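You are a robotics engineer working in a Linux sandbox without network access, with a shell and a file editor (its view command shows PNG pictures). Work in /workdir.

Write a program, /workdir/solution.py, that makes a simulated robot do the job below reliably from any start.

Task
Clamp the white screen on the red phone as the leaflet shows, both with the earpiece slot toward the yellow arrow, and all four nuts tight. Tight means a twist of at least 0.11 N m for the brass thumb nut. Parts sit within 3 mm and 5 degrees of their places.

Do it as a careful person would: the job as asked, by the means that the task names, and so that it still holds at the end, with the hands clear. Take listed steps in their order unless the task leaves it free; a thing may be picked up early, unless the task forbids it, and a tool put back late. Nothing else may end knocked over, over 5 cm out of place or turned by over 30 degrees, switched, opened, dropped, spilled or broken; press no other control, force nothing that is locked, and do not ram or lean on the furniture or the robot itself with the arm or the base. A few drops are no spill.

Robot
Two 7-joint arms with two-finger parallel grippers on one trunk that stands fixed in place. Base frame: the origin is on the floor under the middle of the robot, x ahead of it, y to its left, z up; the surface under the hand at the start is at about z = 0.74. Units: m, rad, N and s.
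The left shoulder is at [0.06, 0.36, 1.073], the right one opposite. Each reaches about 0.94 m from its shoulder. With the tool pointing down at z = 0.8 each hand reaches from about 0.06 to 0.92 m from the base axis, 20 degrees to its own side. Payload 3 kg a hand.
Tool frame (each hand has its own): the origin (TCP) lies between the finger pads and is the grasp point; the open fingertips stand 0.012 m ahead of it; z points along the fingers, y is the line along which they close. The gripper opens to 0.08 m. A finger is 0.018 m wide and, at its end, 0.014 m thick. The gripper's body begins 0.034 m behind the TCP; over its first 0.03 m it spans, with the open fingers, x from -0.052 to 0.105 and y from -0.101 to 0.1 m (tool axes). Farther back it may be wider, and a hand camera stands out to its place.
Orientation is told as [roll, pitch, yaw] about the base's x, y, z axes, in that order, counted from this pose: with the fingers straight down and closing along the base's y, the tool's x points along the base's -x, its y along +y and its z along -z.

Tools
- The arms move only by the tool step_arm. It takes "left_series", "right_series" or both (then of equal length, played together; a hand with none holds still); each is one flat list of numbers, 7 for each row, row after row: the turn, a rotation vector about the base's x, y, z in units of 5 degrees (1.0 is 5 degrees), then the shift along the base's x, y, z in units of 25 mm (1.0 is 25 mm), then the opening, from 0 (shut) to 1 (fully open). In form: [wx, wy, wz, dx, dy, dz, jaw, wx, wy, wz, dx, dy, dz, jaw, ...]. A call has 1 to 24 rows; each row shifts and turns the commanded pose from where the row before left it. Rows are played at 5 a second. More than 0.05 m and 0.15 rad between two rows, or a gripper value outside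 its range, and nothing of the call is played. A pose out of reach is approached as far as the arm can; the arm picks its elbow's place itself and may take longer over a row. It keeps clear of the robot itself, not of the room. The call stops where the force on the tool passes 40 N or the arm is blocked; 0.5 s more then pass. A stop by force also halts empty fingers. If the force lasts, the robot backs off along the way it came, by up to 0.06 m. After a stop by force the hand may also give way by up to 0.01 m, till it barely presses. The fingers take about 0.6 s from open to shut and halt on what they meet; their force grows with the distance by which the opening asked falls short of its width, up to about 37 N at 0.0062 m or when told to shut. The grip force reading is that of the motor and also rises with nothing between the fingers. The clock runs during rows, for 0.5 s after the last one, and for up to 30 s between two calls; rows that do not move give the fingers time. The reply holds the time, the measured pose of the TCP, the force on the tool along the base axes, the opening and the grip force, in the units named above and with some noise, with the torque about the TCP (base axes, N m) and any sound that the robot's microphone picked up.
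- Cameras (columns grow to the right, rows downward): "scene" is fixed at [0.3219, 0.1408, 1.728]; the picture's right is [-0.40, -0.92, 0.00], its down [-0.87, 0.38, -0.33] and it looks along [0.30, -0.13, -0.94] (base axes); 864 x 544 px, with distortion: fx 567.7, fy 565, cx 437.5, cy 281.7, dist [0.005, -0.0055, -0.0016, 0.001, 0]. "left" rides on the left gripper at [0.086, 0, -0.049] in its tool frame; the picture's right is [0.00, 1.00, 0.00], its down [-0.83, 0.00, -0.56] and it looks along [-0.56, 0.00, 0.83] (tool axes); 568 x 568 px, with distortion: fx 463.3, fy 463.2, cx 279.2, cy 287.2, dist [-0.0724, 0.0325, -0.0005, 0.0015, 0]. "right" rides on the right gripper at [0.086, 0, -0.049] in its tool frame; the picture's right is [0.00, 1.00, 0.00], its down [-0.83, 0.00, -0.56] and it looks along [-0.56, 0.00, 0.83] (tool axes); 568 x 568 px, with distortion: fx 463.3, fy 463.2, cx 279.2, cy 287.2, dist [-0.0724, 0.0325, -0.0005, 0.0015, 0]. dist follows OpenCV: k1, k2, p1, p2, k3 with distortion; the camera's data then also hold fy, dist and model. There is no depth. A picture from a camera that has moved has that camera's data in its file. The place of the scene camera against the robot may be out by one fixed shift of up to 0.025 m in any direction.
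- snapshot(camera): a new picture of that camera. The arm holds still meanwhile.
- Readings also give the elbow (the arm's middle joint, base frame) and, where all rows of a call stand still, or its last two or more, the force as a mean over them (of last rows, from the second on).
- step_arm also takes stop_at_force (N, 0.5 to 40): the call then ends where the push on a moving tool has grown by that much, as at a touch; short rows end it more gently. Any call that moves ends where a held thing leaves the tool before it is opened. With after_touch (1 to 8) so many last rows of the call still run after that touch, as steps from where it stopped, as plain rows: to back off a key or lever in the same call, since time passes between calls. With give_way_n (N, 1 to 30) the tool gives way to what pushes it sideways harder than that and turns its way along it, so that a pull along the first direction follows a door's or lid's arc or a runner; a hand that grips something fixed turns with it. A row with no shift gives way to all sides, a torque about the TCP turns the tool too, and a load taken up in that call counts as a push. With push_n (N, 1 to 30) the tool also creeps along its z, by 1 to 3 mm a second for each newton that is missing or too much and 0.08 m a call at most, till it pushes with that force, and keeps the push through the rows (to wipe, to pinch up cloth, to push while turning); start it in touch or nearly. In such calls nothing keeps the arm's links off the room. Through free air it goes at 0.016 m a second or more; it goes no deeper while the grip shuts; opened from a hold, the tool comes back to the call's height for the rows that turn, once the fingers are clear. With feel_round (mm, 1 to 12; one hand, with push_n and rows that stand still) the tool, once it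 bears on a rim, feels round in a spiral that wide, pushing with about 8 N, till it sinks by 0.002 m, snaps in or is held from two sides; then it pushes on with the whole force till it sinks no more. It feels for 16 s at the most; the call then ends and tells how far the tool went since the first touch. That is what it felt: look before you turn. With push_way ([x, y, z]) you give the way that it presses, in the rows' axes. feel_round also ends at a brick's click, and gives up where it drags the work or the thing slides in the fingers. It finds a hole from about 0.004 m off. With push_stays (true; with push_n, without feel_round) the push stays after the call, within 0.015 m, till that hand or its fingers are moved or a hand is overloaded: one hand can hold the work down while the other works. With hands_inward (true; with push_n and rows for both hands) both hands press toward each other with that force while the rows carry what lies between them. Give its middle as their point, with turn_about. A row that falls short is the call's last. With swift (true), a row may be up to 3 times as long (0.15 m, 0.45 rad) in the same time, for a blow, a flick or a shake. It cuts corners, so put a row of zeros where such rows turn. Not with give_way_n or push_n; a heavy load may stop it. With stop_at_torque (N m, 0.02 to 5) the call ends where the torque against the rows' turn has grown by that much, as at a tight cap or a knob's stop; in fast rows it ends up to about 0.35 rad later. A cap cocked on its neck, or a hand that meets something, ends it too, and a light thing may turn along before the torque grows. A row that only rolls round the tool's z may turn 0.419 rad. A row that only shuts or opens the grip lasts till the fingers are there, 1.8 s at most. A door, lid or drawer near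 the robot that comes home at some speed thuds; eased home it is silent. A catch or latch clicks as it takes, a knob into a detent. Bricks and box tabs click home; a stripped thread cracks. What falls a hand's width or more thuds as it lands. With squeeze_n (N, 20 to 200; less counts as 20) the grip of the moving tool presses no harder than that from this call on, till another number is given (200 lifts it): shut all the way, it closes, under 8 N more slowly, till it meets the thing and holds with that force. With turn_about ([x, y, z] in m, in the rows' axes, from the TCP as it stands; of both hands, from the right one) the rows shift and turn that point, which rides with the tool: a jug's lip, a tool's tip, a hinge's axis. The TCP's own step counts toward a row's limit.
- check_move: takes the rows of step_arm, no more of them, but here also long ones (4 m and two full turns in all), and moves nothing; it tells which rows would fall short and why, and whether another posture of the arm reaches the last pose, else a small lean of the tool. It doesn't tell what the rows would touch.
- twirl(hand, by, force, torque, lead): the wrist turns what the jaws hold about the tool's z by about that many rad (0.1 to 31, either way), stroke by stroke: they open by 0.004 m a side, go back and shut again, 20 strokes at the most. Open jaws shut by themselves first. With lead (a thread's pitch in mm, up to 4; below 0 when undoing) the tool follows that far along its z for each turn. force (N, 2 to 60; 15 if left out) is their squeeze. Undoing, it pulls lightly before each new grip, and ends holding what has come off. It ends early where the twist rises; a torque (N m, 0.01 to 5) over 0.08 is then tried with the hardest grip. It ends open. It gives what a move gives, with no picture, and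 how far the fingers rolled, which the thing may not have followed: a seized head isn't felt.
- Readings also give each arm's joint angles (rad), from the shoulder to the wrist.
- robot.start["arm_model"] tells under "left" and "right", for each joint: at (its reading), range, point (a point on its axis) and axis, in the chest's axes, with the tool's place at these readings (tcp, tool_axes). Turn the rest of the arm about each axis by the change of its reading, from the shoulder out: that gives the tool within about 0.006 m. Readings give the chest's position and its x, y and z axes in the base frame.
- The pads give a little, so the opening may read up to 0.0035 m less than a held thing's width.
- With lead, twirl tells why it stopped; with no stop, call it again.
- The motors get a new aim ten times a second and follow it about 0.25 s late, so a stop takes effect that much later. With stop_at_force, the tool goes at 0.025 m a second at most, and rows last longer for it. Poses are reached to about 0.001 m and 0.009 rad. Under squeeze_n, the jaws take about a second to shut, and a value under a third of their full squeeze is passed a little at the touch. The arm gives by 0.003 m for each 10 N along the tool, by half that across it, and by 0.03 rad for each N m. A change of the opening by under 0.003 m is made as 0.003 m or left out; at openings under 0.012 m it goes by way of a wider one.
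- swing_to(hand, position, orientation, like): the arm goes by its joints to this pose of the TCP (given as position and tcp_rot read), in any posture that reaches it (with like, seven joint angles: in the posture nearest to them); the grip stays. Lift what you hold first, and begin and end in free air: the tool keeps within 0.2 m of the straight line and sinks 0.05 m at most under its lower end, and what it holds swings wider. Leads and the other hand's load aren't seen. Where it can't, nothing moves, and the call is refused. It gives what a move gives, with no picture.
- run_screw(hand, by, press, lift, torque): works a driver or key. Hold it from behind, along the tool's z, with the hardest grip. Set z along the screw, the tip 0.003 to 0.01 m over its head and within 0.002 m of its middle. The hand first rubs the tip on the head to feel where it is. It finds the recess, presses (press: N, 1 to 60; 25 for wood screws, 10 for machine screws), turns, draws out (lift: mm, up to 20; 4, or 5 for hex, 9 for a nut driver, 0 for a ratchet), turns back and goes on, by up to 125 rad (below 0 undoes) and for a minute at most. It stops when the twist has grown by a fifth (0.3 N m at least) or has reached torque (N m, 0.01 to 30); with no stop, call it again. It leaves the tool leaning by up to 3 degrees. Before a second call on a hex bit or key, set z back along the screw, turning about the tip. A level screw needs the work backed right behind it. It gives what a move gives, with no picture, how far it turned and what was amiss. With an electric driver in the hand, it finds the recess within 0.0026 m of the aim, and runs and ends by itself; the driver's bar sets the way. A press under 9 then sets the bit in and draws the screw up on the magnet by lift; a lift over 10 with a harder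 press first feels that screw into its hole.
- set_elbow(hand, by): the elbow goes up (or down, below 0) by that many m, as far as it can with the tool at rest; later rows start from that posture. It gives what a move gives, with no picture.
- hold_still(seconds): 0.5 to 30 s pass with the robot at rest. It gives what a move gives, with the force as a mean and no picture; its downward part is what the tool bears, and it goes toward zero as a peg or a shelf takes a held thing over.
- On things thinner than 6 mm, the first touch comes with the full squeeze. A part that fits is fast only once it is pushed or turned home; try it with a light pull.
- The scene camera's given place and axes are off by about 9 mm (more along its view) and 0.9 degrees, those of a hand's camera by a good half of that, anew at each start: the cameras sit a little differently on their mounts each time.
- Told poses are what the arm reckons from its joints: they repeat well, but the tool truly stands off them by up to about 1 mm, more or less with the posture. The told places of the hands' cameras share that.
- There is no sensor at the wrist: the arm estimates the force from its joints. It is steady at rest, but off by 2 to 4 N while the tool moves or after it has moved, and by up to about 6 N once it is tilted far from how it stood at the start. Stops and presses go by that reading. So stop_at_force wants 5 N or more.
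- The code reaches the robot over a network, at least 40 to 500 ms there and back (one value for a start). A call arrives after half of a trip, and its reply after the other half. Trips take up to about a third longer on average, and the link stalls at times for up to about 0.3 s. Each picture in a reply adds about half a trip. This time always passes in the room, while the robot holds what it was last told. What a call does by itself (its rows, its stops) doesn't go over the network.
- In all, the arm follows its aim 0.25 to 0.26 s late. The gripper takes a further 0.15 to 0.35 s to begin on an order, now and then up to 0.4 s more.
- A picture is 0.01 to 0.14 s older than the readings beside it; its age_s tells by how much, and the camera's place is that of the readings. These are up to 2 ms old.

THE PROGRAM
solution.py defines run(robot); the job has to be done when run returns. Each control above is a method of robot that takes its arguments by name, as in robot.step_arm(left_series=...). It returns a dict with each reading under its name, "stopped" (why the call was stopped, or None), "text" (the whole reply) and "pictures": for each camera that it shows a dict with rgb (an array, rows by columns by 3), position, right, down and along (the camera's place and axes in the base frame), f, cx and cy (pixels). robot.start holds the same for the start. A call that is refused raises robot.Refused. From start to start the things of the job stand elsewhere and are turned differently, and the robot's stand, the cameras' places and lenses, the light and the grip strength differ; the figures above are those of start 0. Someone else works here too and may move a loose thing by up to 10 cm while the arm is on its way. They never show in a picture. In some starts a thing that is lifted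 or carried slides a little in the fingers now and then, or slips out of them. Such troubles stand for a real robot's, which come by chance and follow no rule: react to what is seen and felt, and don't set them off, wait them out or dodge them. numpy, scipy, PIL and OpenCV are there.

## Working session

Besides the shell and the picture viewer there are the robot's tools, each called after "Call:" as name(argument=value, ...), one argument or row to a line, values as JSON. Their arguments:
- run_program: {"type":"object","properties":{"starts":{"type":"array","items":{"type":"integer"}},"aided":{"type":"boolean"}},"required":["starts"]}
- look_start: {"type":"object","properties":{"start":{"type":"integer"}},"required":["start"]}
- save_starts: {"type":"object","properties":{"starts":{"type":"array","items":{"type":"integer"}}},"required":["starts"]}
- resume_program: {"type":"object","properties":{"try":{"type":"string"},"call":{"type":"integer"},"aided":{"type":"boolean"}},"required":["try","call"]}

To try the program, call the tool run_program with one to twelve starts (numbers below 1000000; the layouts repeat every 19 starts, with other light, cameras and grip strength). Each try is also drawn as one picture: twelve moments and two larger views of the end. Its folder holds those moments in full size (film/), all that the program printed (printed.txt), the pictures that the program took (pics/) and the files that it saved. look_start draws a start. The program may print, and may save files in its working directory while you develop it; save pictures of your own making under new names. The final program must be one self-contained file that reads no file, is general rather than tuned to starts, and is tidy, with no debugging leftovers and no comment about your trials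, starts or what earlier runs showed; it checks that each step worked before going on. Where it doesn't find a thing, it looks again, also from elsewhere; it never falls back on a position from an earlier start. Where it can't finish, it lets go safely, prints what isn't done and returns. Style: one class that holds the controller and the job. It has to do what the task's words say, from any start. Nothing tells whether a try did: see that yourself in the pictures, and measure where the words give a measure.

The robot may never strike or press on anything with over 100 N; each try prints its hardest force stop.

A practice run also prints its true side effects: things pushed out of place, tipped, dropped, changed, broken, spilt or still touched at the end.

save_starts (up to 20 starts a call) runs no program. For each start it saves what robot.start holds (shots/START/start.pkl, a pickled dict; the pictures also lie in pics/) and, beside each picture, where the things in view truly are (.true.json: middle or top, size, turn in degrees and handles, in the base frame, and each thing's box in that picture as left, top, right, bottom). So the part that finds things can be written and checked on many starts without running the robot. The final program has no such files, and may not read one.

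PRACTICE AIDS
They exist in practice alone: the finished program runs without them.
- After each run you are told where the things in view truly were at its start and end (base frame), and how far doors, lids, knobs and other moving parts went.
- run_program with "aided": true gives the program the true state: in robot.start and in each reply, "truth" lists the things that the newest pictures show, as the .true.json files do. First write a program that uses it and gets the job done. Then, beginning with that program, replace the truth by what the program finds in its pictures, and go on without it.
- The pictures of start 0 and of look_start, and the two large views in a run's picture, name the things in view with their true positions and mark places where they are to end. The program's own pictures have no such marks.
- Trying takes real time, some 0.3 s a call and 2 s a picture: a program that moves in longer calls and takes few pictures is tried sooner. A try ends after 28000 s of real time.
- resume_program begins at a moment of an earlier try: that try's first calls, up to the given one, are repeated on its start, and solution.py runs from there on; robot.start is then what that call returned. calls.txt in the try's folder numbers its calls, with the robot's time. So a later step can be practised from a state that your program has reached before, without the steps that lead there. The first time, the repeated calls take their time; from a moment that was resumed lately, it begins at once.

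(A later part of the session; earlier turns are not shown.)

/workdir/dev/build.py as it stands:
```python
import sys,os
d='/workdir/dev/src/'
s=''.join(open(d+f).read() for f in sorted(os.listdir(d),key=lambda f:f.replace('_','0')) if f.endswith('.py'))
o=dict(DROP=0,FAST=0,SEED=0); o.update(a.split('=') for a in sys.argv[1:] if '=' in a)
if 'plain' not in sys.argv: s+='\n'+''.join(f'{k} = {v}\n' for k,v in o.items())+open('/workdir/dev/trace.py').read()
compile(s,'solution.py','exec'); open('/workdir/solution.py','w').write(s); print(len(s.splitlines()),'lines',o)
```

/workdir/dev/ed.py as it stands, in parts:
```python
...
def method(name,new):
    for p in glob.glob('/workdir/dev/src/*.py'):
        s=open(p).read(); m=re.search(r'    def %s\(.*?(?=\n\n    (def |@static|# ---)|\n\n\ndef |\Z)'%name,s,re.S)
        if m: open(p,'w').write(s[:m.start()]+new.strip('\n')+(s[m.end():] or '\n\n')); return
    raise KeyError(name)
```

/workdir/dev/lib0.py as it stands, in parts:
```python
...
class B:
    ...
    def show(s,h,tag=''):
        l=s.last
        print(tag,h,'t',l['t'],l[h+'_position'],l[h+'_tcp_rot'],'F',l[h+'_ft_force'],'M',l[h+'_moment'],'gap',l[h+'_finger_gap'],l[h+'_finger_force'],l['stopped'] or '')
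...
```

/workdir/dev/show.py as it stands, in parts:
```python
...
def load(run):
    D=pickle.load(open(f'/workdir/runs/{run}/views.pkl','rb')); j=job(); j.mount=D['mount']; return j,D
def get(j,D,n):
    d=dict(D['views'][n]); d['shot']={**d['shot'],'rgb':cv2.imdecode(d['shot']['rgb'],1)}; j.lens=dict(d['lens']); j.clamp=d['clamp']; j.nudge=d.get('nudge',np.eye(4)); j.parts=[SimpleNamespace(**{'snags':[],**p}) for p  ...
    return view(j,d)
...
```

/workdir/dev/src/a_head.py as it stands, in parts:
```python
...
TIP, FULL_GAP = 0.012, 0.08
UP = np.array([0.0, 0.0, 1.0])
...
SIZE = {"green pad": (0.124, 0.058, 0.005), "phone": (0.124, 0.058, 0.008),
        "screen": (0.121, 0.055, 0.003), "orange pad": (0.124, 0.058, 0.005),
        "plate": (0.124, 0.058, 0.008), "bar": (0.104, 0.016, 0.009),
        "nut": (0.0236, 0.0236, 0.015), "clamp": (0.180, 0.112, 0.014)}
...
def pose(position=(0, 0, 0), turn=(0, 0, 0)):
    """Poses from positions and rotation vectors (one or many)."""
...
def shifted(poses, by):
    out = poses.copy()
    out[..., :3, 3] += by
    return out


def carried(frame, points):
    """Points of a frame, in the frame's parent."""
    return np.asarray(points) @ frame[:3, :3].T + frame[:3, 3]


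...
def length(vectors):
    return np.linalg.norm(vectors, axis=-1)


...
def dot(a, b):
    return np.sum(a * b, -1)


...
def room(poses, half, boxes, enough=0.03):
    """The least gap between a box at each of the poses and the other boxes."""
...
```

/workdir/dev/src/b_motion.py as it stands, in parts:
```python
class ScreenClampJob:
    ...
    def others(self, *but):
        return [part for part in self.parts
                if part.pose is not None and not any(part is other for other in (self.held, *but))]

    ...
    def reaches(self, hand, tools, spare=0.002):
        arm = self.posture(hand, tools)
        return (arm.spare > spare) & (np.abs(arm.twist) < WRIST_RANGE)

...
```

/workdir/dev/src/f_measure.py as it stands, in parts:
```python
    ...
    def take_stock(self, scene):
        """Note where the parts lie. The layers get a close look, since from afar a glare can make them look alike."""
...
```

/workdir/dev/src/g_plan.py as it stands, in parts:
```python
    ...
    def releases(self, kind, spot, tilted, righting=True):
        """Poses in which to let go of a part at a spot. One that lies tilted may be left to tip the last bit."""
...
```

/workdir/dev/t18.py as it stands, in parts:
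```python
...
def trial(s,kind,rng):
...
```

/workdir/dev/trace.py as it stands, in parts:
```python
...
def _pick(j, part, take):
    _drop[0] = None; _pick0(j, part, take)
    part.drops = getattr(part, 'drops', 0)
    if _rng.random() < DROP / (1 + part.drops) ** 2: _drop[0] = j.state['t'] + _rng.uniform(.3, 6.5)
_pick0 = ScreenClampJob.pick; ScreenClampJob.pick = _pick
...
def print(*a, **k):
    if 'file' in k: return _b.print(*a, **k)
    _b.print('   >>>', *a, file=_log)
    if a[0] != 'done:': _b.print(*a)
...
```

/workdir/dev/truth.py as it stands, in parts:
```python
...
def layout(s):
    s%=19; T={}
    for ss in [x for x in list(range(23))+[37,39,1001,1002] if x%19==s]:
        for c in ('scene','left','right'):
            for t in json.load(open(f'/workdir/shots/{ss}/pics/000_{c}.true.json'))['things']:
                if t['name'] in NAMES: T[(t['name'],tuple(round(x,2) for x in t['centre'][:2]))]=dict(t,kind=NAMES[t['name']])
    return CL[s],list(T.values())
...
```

```bash
cd /workdir; cat > /tmp/p.py <<'E'
import sys; sys.argv=['x']
exec(open('/workdir/dev/t18.py').read().split("if __name__")[0])
import cProfile,pstats,signal
rng=np.random.default_rng(1)
def h(*a): raise KeyboardInterrupt
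signal.signal(signal.SIGALRM,h); signal.alarm(60)
pr=cProfile.Profile(); pr.enable()
try:
    for i in range(2): trial(int(rng.choice([0,2,2,3,8,5,1,18,0,6])),'nut',rng)
except KeyboardInterrupt:
    import traceback; traceback.print_exc(limit=6)
pr.disable(); pstats.Stats(pr).sort_stats('cumtime').print_stats(16)
E
python3 /tmp/p.py 2>&1 | cut -c1-150 | tail -50
```

```text
ok   8 nut n2 at [-64.  50.  22.] yaw0 tilt0 seat(1) 3s
Traceback (most recent call last):
  File "/tmp/p.py", line 9, in <module>
    for i in range(2): trial(int(rng.choice([0,2,2,3,8,5,1,18,0,6])),'nut',rng)
                       ~~~~~^^^^^^^^^^^^^^^^^^^^^^^^^^^^^^^^^^^^^^^^^^^^^^^^^^^
  File "<string>", line 49, in trial
  File "job", line 1592, in advance
  File "job", line 1535, in plan
  File "job", line 1186, in detour
  File "job", line 1093, in transfer
KeyboardInterrupt
         1185882 function calls (1183966 primitive calls) in 60.002 seconds

   Ordered by: cumulative time
   List reduced from 423 to 16 due to restriction <16>

   ncalls  tottime  percall  cumtime  percall filename:lineno(function)
        2    0.000    0.000   60.000   30.000 <string>:14(trial)
        2    0.000    0.000   59.896   29.948 job:1583(advance)
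      149    0.077    0.001   56.837    0.381 job:1059(strain)
        2    0.000    0.000   56.788   28.394 job:1533(plan)
      298    0.547    0.002   55.453    0.186 job:393(hand_room)
        1    0.021    0.021   55.296   55.296 job:1165(detour)
       95    0.160    0.002   53.776    0.566 job:1086(transfer)
     2939   11.390    0.004   53.520    0.018 job:166(room)
    54266   23.600    0.000   23.600    0.000 {method 'reduce' of 'numpy.ufunc' objects}
    11753    0.015    0.000   22.680    0.002 {method 'max' of 'numpy.ndarray' objects}
     2939   15.032    0.005   21.848    0.007 job:151(separation)
       58    0.013    0.000    5.390    0.093 job:1073(takes)
      864    0.959    0.001    3.174    0.004 job:367(posture)
        2    0.000    0.000    3.107    1.554 job:1547(choose)
        4    0.001    0.000    3.085    0.771 job:1122(direct)
```

```bash
cd /workdir; python3 - <<'E'
import sys; sys.path.insert(0,'/workdir/dev'); from ed import sub, method
sub('''    apart = np.abs(poses[:, None, :3, 3] - others[:, :3, 3]) - extent[:, None] - extents
    a, b = np.nonzero(apart.max(2) < enough)
''','''    near = [np.abs(poses[:, i, 3, None] - others[:, i, 3]) - extent[:, i, None] < extents[:, i] + enough for i in range(3)]
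    a, b = np.nonzero(near[0] & near[1] & near[2])
''')
sub('''        gaps = [room(frames, half, boxes) for frames, half in solids]''','''        gaps = [room(frames, half, boxes, 0.016) for frames, half in solids]''')
sub('''        good = np.flatnonzero(self.reaches(hand, tools))
        tools, gap''','''        good = np.flatnonzero(tools[:, 2, 2] < -np.cos(MOST_LEAN))
        good = good[self.reaches(hand, tools[good])] if len(good) else good
        tools, gap''')
sub('''TIP, FULL_GAP = 0.012, 0.08''','''TIP, FULL_GAP, MOST_LEAN = 0.012, 0.08, 0.8''')
sub('''                if failures > 120:''','''                if failures > 60:''')
E
python3 /tmp/p.py 2>&1 | cut -c1-150 | tail -30
```

```text
ok   8 nut n2 at [-64.  50.  22.] yaw0 tilt0 seat(1) 1s
FAIL 3 nut n1 at [  15. -113.    8.] yaw0 tilt180 put180(12) put180(12) put180(12) put180(12) put120(8) put90(6) put90(6) 21s
         6829048 function calls (6812923 primitive calls) in 22.640 seconds

   Ordered by: cumulative time
   List reduced from 332 to 16 due to restriction <16>

   ncalls  tottime  percall  cumtime  percall filename:lineno(function)
        2    0.006    0.003   22.640   11.320 <string>:14(trial)
        8    0.000    0.000   22.533    2.817 job:1584(advance)
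        8    0.001    0.000   18.846    2.356 job:1534(plan)
        7    0.078    0.011   16.987    2.427 job:1166(detour)
      455    0.070    0.000    8.886    0.020 job:1074(takes)
      792    0.670    0.001    8.603    0.011 job:1087(transfer)
     1219    0.112    0.000    8.401    0.007 job:1059(strain)
     1326    0.109    0.000    7.815    0.006 job:393(hand_room)
    13808    1.913    0.000    7.727    0.001 job:166(room)
     4932    1.944    0.000    6.682    0.001 job:367(posture)
    13808    3.480    0.000    5.024    0.000 job:151(separation)
      373    0.719    0.002    4.502    0.012 job:1148(releases)
   238855    3.067    0.000    4.337    0.000 job:85(pose)
       23    0.005    0.000    3.908    0.170 job:1123(direct)
        8    0.001    0.000    3.684    0.461 job:1548(choose)
   311073    2.848    0.000    2.848    0.000 {method 'reduce' of 'numpy.ufunc' objects}
```

```bash
cd /workdir; python3 - <<'E'
import sys; sys.path.insert(0,'/workdir/dev'); from ed import sub, method
sub('''TIP, FULL_GAP, MOST_LEAN = 0.012, 0.08, 0.8''','''TIP, FULL_GAP, MOST_LEAN = 0.012, 0.08, 0.95''')
sub('''            pitches, depths = pitches + (-0.08, 0.08, -0.25, 0.25), (0.003, 0) if place[2, 2] > 0.95 else (0.006, 0.004)
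''','''            pitches += (-0.08, 0.08, -0.25, 0.25, -0.4)
            depths = (0.006, 0.004) if fallen else (0.003, 0)
''')
sub('''        on_side = kind == "bar" and abs(place[2, 1]) > abs(place[2, 2])
''','''        on_side = kind == "bar" and abs(place[2, 1]) > abs(place[2, 2])
        fallen = kind == "nut" and place[2, 2] < 0.95
''')
sub('''        after = pose(middle, turn) @ pose(-point) @ place
''','''        after = pose(middle, turn) @ pose(-point) @ place
        if kind == "nut":
            spin = np.arctan2(-dot(closing, after[:, :3, 0]), dot(closing, after[:, :3, 1]))
            after = after @ pose(turn=np.outer(spin * ~by_faces, UP))
''')
sub('''        cost = 2 * np.abs(pitch) + 15 * np.abs(slide) + 40 * np.abs(aside) + 6 * askew + 2 * np.abs(roll) - 150 * depth
''','''        cost = ((0.1 if fallen else 2) * np.abs(pitch) + 15 * np.abs(slide) + 40 * np.abs(aside) + 6 * askew
                + 2 * np.abs(roll) - 150 * depth)
''')
method('releases','''    def releases(self, kind, spot, tilted, righting=True):
        """Poses in which to let go of a part at a spot, which lay with some tilt before.

        It may be left to tip the last bit: a bar from its side onto its face, a nut from its top onto its rim,
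        from there onto rim and collar, and from there upright.
        """
        if kind == "nut":
            tilts = [tilt for tilt in (0, 0.2, 0.4, 0.55, 0.75, 0.9, 1.05, 1.7, 1.85, 1.95) if tilt < max(tilted - 0.3, 0.1)]
            turns = [(0, side * tilt, 0) for tilt in (tilts if righting else [tilted]) for side in (1, -1)[:1 + (tilted > 0.1)]]
        else:
            turns = [(tilt, 0, 0) for tilt in (0, 1.1, -1.1, 1.17, -1.17, 1.25, -1.25)[:7 if kind == "bar" else 1]]
        ways = pose(turn=np.outer(np.linspace(0, 2 * np.pi, 12 if kind == "nut" else 2, endpoint=False), UP))
        goals = []
        for turn, drop in product(turns, (0, 0.003, 0.006, 0.01) if kind == "nut" and tilted > 0.3 else (0, 0.003)):
            tilt, leaning = length(np.array(turn)), pose(turn=turn)
            lift = drop - SIZE[kind][2] / 2 - carried(leaning, self.outlines[kind][:, 0])[:, 2].min()
            cost = 4 * tilt + 1.5 * (tilt > 0.6) + (200 if kind == "nut" else 600) * drop
            goals += [SimpleNamespace(pose=place, cost=cost, seat=None) for place in shifted(spot @ ways @ leaning, lift * UP)]
        return goals
''')
E
sed -i 's/            if part.kind==.nut. and t>1:/            if part.kind=="nut" and .6<t<1.2: L=pose(L[:3,3],np.arctan2(L[1,2],L[0,2])*UP)@pose(turn=(0,.72,0)); L[2,3]=j.floor_height(L[:3,3])+.0103\n            elif part.kind=="nut" and t>1:/' dev/t18.py
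export OMP_NUM_THREADS=1 OPENBLAS_NUM_THREADS=1; (timeout 500 python3 dev/t18.py nut 1 40 > /tmp/a.txt 2>&1 &  timeout 500 python3 dev/t18.py nut 2 40 > /tmp/b.txt 2>&1; wait); cat /tmp/a.txt /tmp/b.txt
```

```text
ok   8 nut n2 at [-64.  50.  22.] yaw0 tilt0 seat(1) 2s
ok   3 nut n1 at [  15. -113.    8.] yaw0 tilt180 put112(9) put60(5) put11(1) seat(-0) 4s
ok   0 nut n2 at [ 87. -43.  22.] yaw0 tilt0 seat(0) 1s
ok   8 nut n1 at [-71.  71.  12.] yaw101 tilt90 put60(7) put11(1) seat(0) 2s
ok   8 nut n1 at [83. 25. 22.] yaw0 tilt0 seat(1) 1s
ok   5 nut n2 at [  3. -43.  22.] yaw0 tilt0 slide[ -0. -40.] put0(1) seat(-0) 9s
ok   8 nut n3 at [ 75. -52.  22.] yaw0 tilt180 put112(9) put60(5) put11(1) seat(0) 5s
ok   5 nut n1 at [ 2.  1. 50.] yaw0 tilt180 put112(9) put32(4) seat(-0) 3s
ok   18 nut n2 at [-126.   98.    8.] yaw0 tilt180 put112(11) put60(6) put11(1) seat(0) 2s
ok   0 nut n1 at [-148.   45.   12.] yaw-100 tilt90 put32(3) seat(0) 2s
ok   8 nut n3 at [-85.  43.  22.] yaw0 tilt180 put112(9) put60(5) put11(1) seat(0) 4s
ok   0 nut n3 at [118. -12.   8.] yaw0 tilt0 seat(0) 1s
ok   0 nut n0 at [75. 37. 26.] yaw-122 tilt90 slide[18. 18.]f put60(6) put11(1) seat(-0) 2s
ok   0 nut n1 at [-60. -14.  50.] yaw0 tilt180 put112(10) put60(5) put11(1) seat(0) 4s
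ok   3 nut n2 at [-148.  -53.    8.] yaw0 tilt0 seat(0) 1s
ok   1 nut n0 at [-91. 134.   8.] yaw0 tilt0 put0(2) seat(-0) 1s
ok   2 nut n1 at [-117.  -68.   12.] yaw113 tilt90 put60(6) put11(1) seat(-0) 2s
ok   2 nut n2 at [142.  78.   8.] yaw0 tilt0 seat(-0) 1s
ok   18 nut n3 at [125.  56.  12.] yaw28 tilt90 put60(9) put11(2) seat(0) 1s
ok   5 nut n0 at [-110.    9.   12.] yaw-77 tilt90 put60(7) put11(1) seat(-0) 2s
ok   6 nut n1 at [104. -88.   8.] yaw0 tilt180 put112(9) put43(4) put0(-0) seat(-0) 4s
ok   1 nut n0 at [-80.  95.  12.] yaw-8 tilt90 slide[-25.   0.]f put60(8) put11(0) seat(-0) 3s
ok   3 nut n0 at [  4. -21.  55.] yaw143 tilt90 put32(3) seat(-0) 2s
ok   1 nut n3 at [146.  73.   8.] yaw0 tilt180 put112(10) put60(5) put11(1) seat(0) 2s
ok   3 nut n2 at [   1. -116.   12.] yaw178 tilt90 put60(6) put11(1) seat(-0) 2s
ok   5 nut n3 at [74. -7. 22.] yaw0 tilt180 slide[25.  0.]f put112(9) put60(5) put11(1) seat(0) 8s
ok   2 nut n1 at [150. -53.   8.] yaw0 tilt0 seat(0) 1s
ok   2 nut n2 at [ 5. 12. 50.] yaw0 tilt180 put112(9) put32(4) seat(-0) 4s
ok   6 nut n0 at [-107.   63.    8.] yaw0 tilt180 put112(9) put60(5) put11(1) seat(-0) 3s
ok   8 nut n0 at [-98. -71.  12.] yaw163 tilt90 put60(7) put0(-1) seat(-0) 3s
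ok   5 nut n3 at [-86. -43.  26.] yaw34 tilt90 put52(5) put11(1) seat(0) 2s
ok   3 nut n3 at [-71. -46.  26.] yaw35 tilt90 put43(6) put11(1) seat(0) 2s
ok   0 nut n2 at [ 19. -52.  22.] yaw0 tilt0 slide[ -0. -25.] put0(1) seat(-0) 8s
ok   8 nut n0 at [-144.  -99.    8.] yaw0 tilt0 seat(-0) 1s
ok   3 nut n1 at [115. -39.  12.] yaw-62 tilt90 put60(8) put0(1) seat(-0) 2s
ok   0 nut n3 at [139.  72.   8.] yaw0 tilt0 seat(-0) 1s
ok   6 nut n0 at [-48. 103.  12.] yaw30 tilt90 slide[-60.   0.]f put90(8) put32(3) seat(-0) 4s
ok   8 nut n3 at [-69. -43.  22.] yaw0 tilt180 put112(10) put60(5) put11(1) seat(0) 4s
ok   6 nut n0 at [-130.  126.   12.] yaw-18 tilt90 put60(9) put11(0) seat(0) 2s
ok   1 nut n0 at [-78. -37.  26.] yaw100 tilt90 put60(7) put11(1) seat(-0) 1s
ok   0 nut n1 at [ 94. -97.  12.] yaw-97 tilt90 put32(2) seat(-0) 2s
ok   1 nut n3 at [-68.  48.  22.] yaw0 tilt0 seat(1) 1s
ok   2 nut n0 at [117.  78.   8.] yaw0 tilt180 put112(13) put60(5) put11(0) seat(-0) 3s
ok   3 nut n0 at [-71. -44.  26.] yaw73 tilt90 slide[-25.   0.]f put32(5) seat(0) 2s
ok   8 nut n3 at [109.  -8.  12.] yaw-38 tilt90 slide[ 18. -18.]f put32(2) seat(-0) 2s
ok   8 nut n2 at [-0. 22. 55.] yaw-171 tilt90 put32(1) seat(-0) 2s
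ok   3 nut n0 at [-138.   59.    8.] yaw0 tilt0 seat(-0) 1s
ok   2 nut n3 at [-91. -76.  12.] yaw65 tilt90 put60(6) put0(-0) seat(-0) 2s
ok   18 nut n2 at [-144.   92.   12.] yaw163 tilt90 slide[ -0. -40.]f put32(2) seat(0) 2s
ok   0 nut n2 at [ 1. 49. 26.] yaw-89 tilt90 slide[ 0. 40.]f put43(6) put0(0) seat(-0) 4s
ok   0 nut n2 at [ 1. 52. 26.] yaw-111 tilt90 slide[-64.  64.]f put32(3) seat(0) 3s
ok   2 nut n3 at [-61. 116.  12.] yaw-77 tilt90 slide[-28. -28.]f put52(5) put11(1) seat(0) 4s
ok   0 nut n0 at [-147.   91.   12.] yaw21 tilt90 slide[25.  0.]f put60(7) put11(1) seat(-0) 3s
ok   2 nut n2 at [ -54. -108.    8.] yaw0 tilt180 put112(9) put60(5) put11(1) seat(0) 4s
ok   6 nut n1 at [-148.  -82.    8.] yaw0 tilt180 put112(9) put32(2) seat(-0) 3s
ok   2 nut n3 at [-87.  24.  22.] yaw0 tilt180 put112(9) put60(5) put11(1) seat(0) 4s
FAIL 18 nut n3 at [ 51. 110.   8.] yaw0 tilt0  3s
ok   2 nut n3 at [143.  37.   8.] yaw0 tilt180 put112(12) put60(8) put23(2) seat(-0) 2s
ok   0 nut n0 at [-16.  85.  12.] yaw-63 tilt90 put52(6) put0(-0) seat(-0) 2s
FAIL 18 nut n2 at [-17.  53.  26.] yaw-11 tilt90  1s
ok   1 nut n3 at [11. 24. 50.] yaw0 tilt0 seat(0) 1s
ok   8 nut n2 at [-118. -119.    8.] yaw0 tilt0 seat(-0) 1s
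ok   6 nut n1 at [-10.  89.   8.] yaw0 tilt0 seat(1) 1s
ok   2 nut n3 at [138.  61.   8.] yaw0 tilt0 seat(0) 1s
ok   3 nut n3 at [124.  68.  12.] yaw40 tilt90 put52(6) put23(2) seat(0) 2s
ok   0 nut n1 at [ 99. 126.   8.] yaw0 tilt0 put0(1) seat(-0) 1s
ok   1 nut n3 at [  74. -109.    8.] yaw0 tilt180 put112(9) put43(5) put0(0) seat(-0) 3s
ok   5 nut n1 at [117. -58.   8.] yaw0 tilt180 put112(9) put43(4) put0(-0) seat(-0) 4s
ok   8 nut n3 at [-96.  84.   8.] yaw0 tilt0 seat(0) 1s
ok   6 nut n1 at [118. 124.   8.] yaw0 tilt180 put112(11) put60(7) put23(2) seat(-0) 2s
FAIL 2 nut n0 at [ 29. 132.   8.] yaw0 tilt180  6s
ok   6 nut n1 at [-42. -98.   8.] yaw0 tilt0 seat(1) 1s
ok   2 nut n3 at [-77.  14.  26.] yaw153 tilt90 slide[-18.  18.]f put32(2) seat(0) 3s
ok   0 nut n2 at [-61. -27.  50.] yaw0 tilt0 seat(0) 1s
ok   1 nut n0 at [  70. -105.    8.] yaw0 tilt0 seat(-0) 1s
ok   2 nut n1 at [ 71. -74.  12.] yaw20 tilt90 put60(8) put11(1) seat(-0) 2s
ok   3 nut n3 at [84. 94. 12.] yaw-54 tilt90 slide[60.  0.]f put32(3) seat(0) 2s
ok   3 nut n0 at [-100.  -89.    8.] yaw0 tilt0 seat(-0) 1s
ok   8 nut n2 at [-3. 18. 55.] yaw-163 tilt90 put32(2) seat(-0) 2s
ok   0 nut n1 at [ 57. -18.  50.] yaw0 tilt0 seat(0) 1s
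```

```bash
cd /workdir; sed -i "s|if _rng.random() < DROP / (1 + part.drops) \*\* 2:|if _rng.random() < DROP * (.3 if part.kind in LAYERS else 1) / (1 + part.drops) ** 2.5:|" dev/trace.py; python3 dev/build.py DROP=0.8 FAST=1 SEED=1; cat > /tmp/surv.py <<'E'
# offline check of the scene survey on every recorded try
exec(open('/workdir/dev/show.py').read().split("if __name__")[0])
import glob
for d in sorted(glob.glob('/workdir/runs/01[45]_start*')):
    run=os.path.basename(d); j,D=load(run); s=int(run.split('start')[1])
    n=next(i for i,v in enumerate(D['views']) if v['parts']); get(j,D,n); lens=dict(j.lens); clamp=j.clamp
    v=get(j,D,0); j.lens=lens; j.clamp=clamp; j.parts=[]; j.rests={}
    j.look=lambda p: True; j.use=lambda h: None; j.hand='left'; j.search=lambda p: print('  search',p.kind)
    try: j.take_stock(v)
    except Exception as e: print('ERR',e)
    T=truth.layout(s)[1]; out=[]
    for p in j.parts:
        if p.pose is None: continue
        e=min(length(np.array(t['centre'][:2])-(j.clamp@p.pose)[:2,3]) for t in T if t['kind']==p.kind)
        out.append(f'{e*1000:.0f}')
    print(run,' '.join(out),flush=True)
E
export OMP_NUM_THREADS=1 OPENBLAS_NUM_THREADS=1; python3 /tmp/surv.py; (nohup python3 dev/t17.py 015_start{5,2,16,18,7,8} > /tmp/a.txt 2>&1 &)
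```

```text
1813 lines {'DROP': '0.8', 'FAST': '1', 'SEED': '1'}
014_start1 4 1 1 3 5 2 3 2 1 3 4
014_start13 2 2 2 1 4 1 1 2 1 1 2
014_start18 2 0 1 1 3 2 1 0 2 1 0
014_start2 3 1 1 2 4 1 1 2 2 0 1
014_start4 3 2 2 2 4 4 2 1 3 1 5
014_start8 2 1 2 0 4 1 1 0 1 0 1
015_start1 7 3 3 6 7 1 2 3 2 1 2
015_start11 3 4 4 3 4 4 6 2 1 2 5
015_start12 2 2 2 2 3 2 2 2 0 1 1
015_start13 4 2 0 3 5 2 3 2 2 1 1
015_start14 2 2 2 2 3 2 3 1 0 0 1
015_start16 1 2 3 0 2 2 2 1 1 1 1
015_start18 2 2 2 0 3 0 0 1 0 1 1
015_start2 1 0 1 1 1 0 1 0 3 1 1
015_start3 1 2 2 8 2 2 1 1 1 1 3
015_start5 1 0 2 1 1 1 1 1 2 1 2
015_start7 3 4 3 2 5 5 3 2 1 2 1
015_start8 2 1 3 0 4 1 1 0 1 1 1
```

```bash
cd /workdir; ls; ls dev; wc -l dev/src/*; tail -n 40 /tmp/a.txt | cut -c1-200; ps aux | grep t17 | head
```

```text
dev
pics
runs
shots
solution.py
start0
__pycache__
a.png
b.png
build.py
cal0.npy
collect.py
ed.py
fit0.py
lib0.py
m0.png
m1.png
m2.png
m3.png
m4.png
mont.py
off.py
show.py
src
src_014
src_015
t1.py
t10.py
t11.py
t12.py
t13.py
t14.py
t15.py
t16.py
t17.py
t18.py
t2.py
t3.py
t4.py
t5.py
t6.py
t7.py
t8.py
t9.py
trace.py
truth.py
   70 dev/src/a2_shapes.py
  209 dev/src/a_head.py
  247 dev/src/b_motion.py
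   39 dev/src/c_view.py
   84 dev/src/d_fit.py
   88 dev/src/e_spot.py
  267 dev/src/f_measure.py
  252 dev/src/g_plan.py
  430 dev/src/h_job.py
 1686 total
....
agent     5385  0.0  0.0   4320  2680 ?        S    12:15   0:00 grep t17
```

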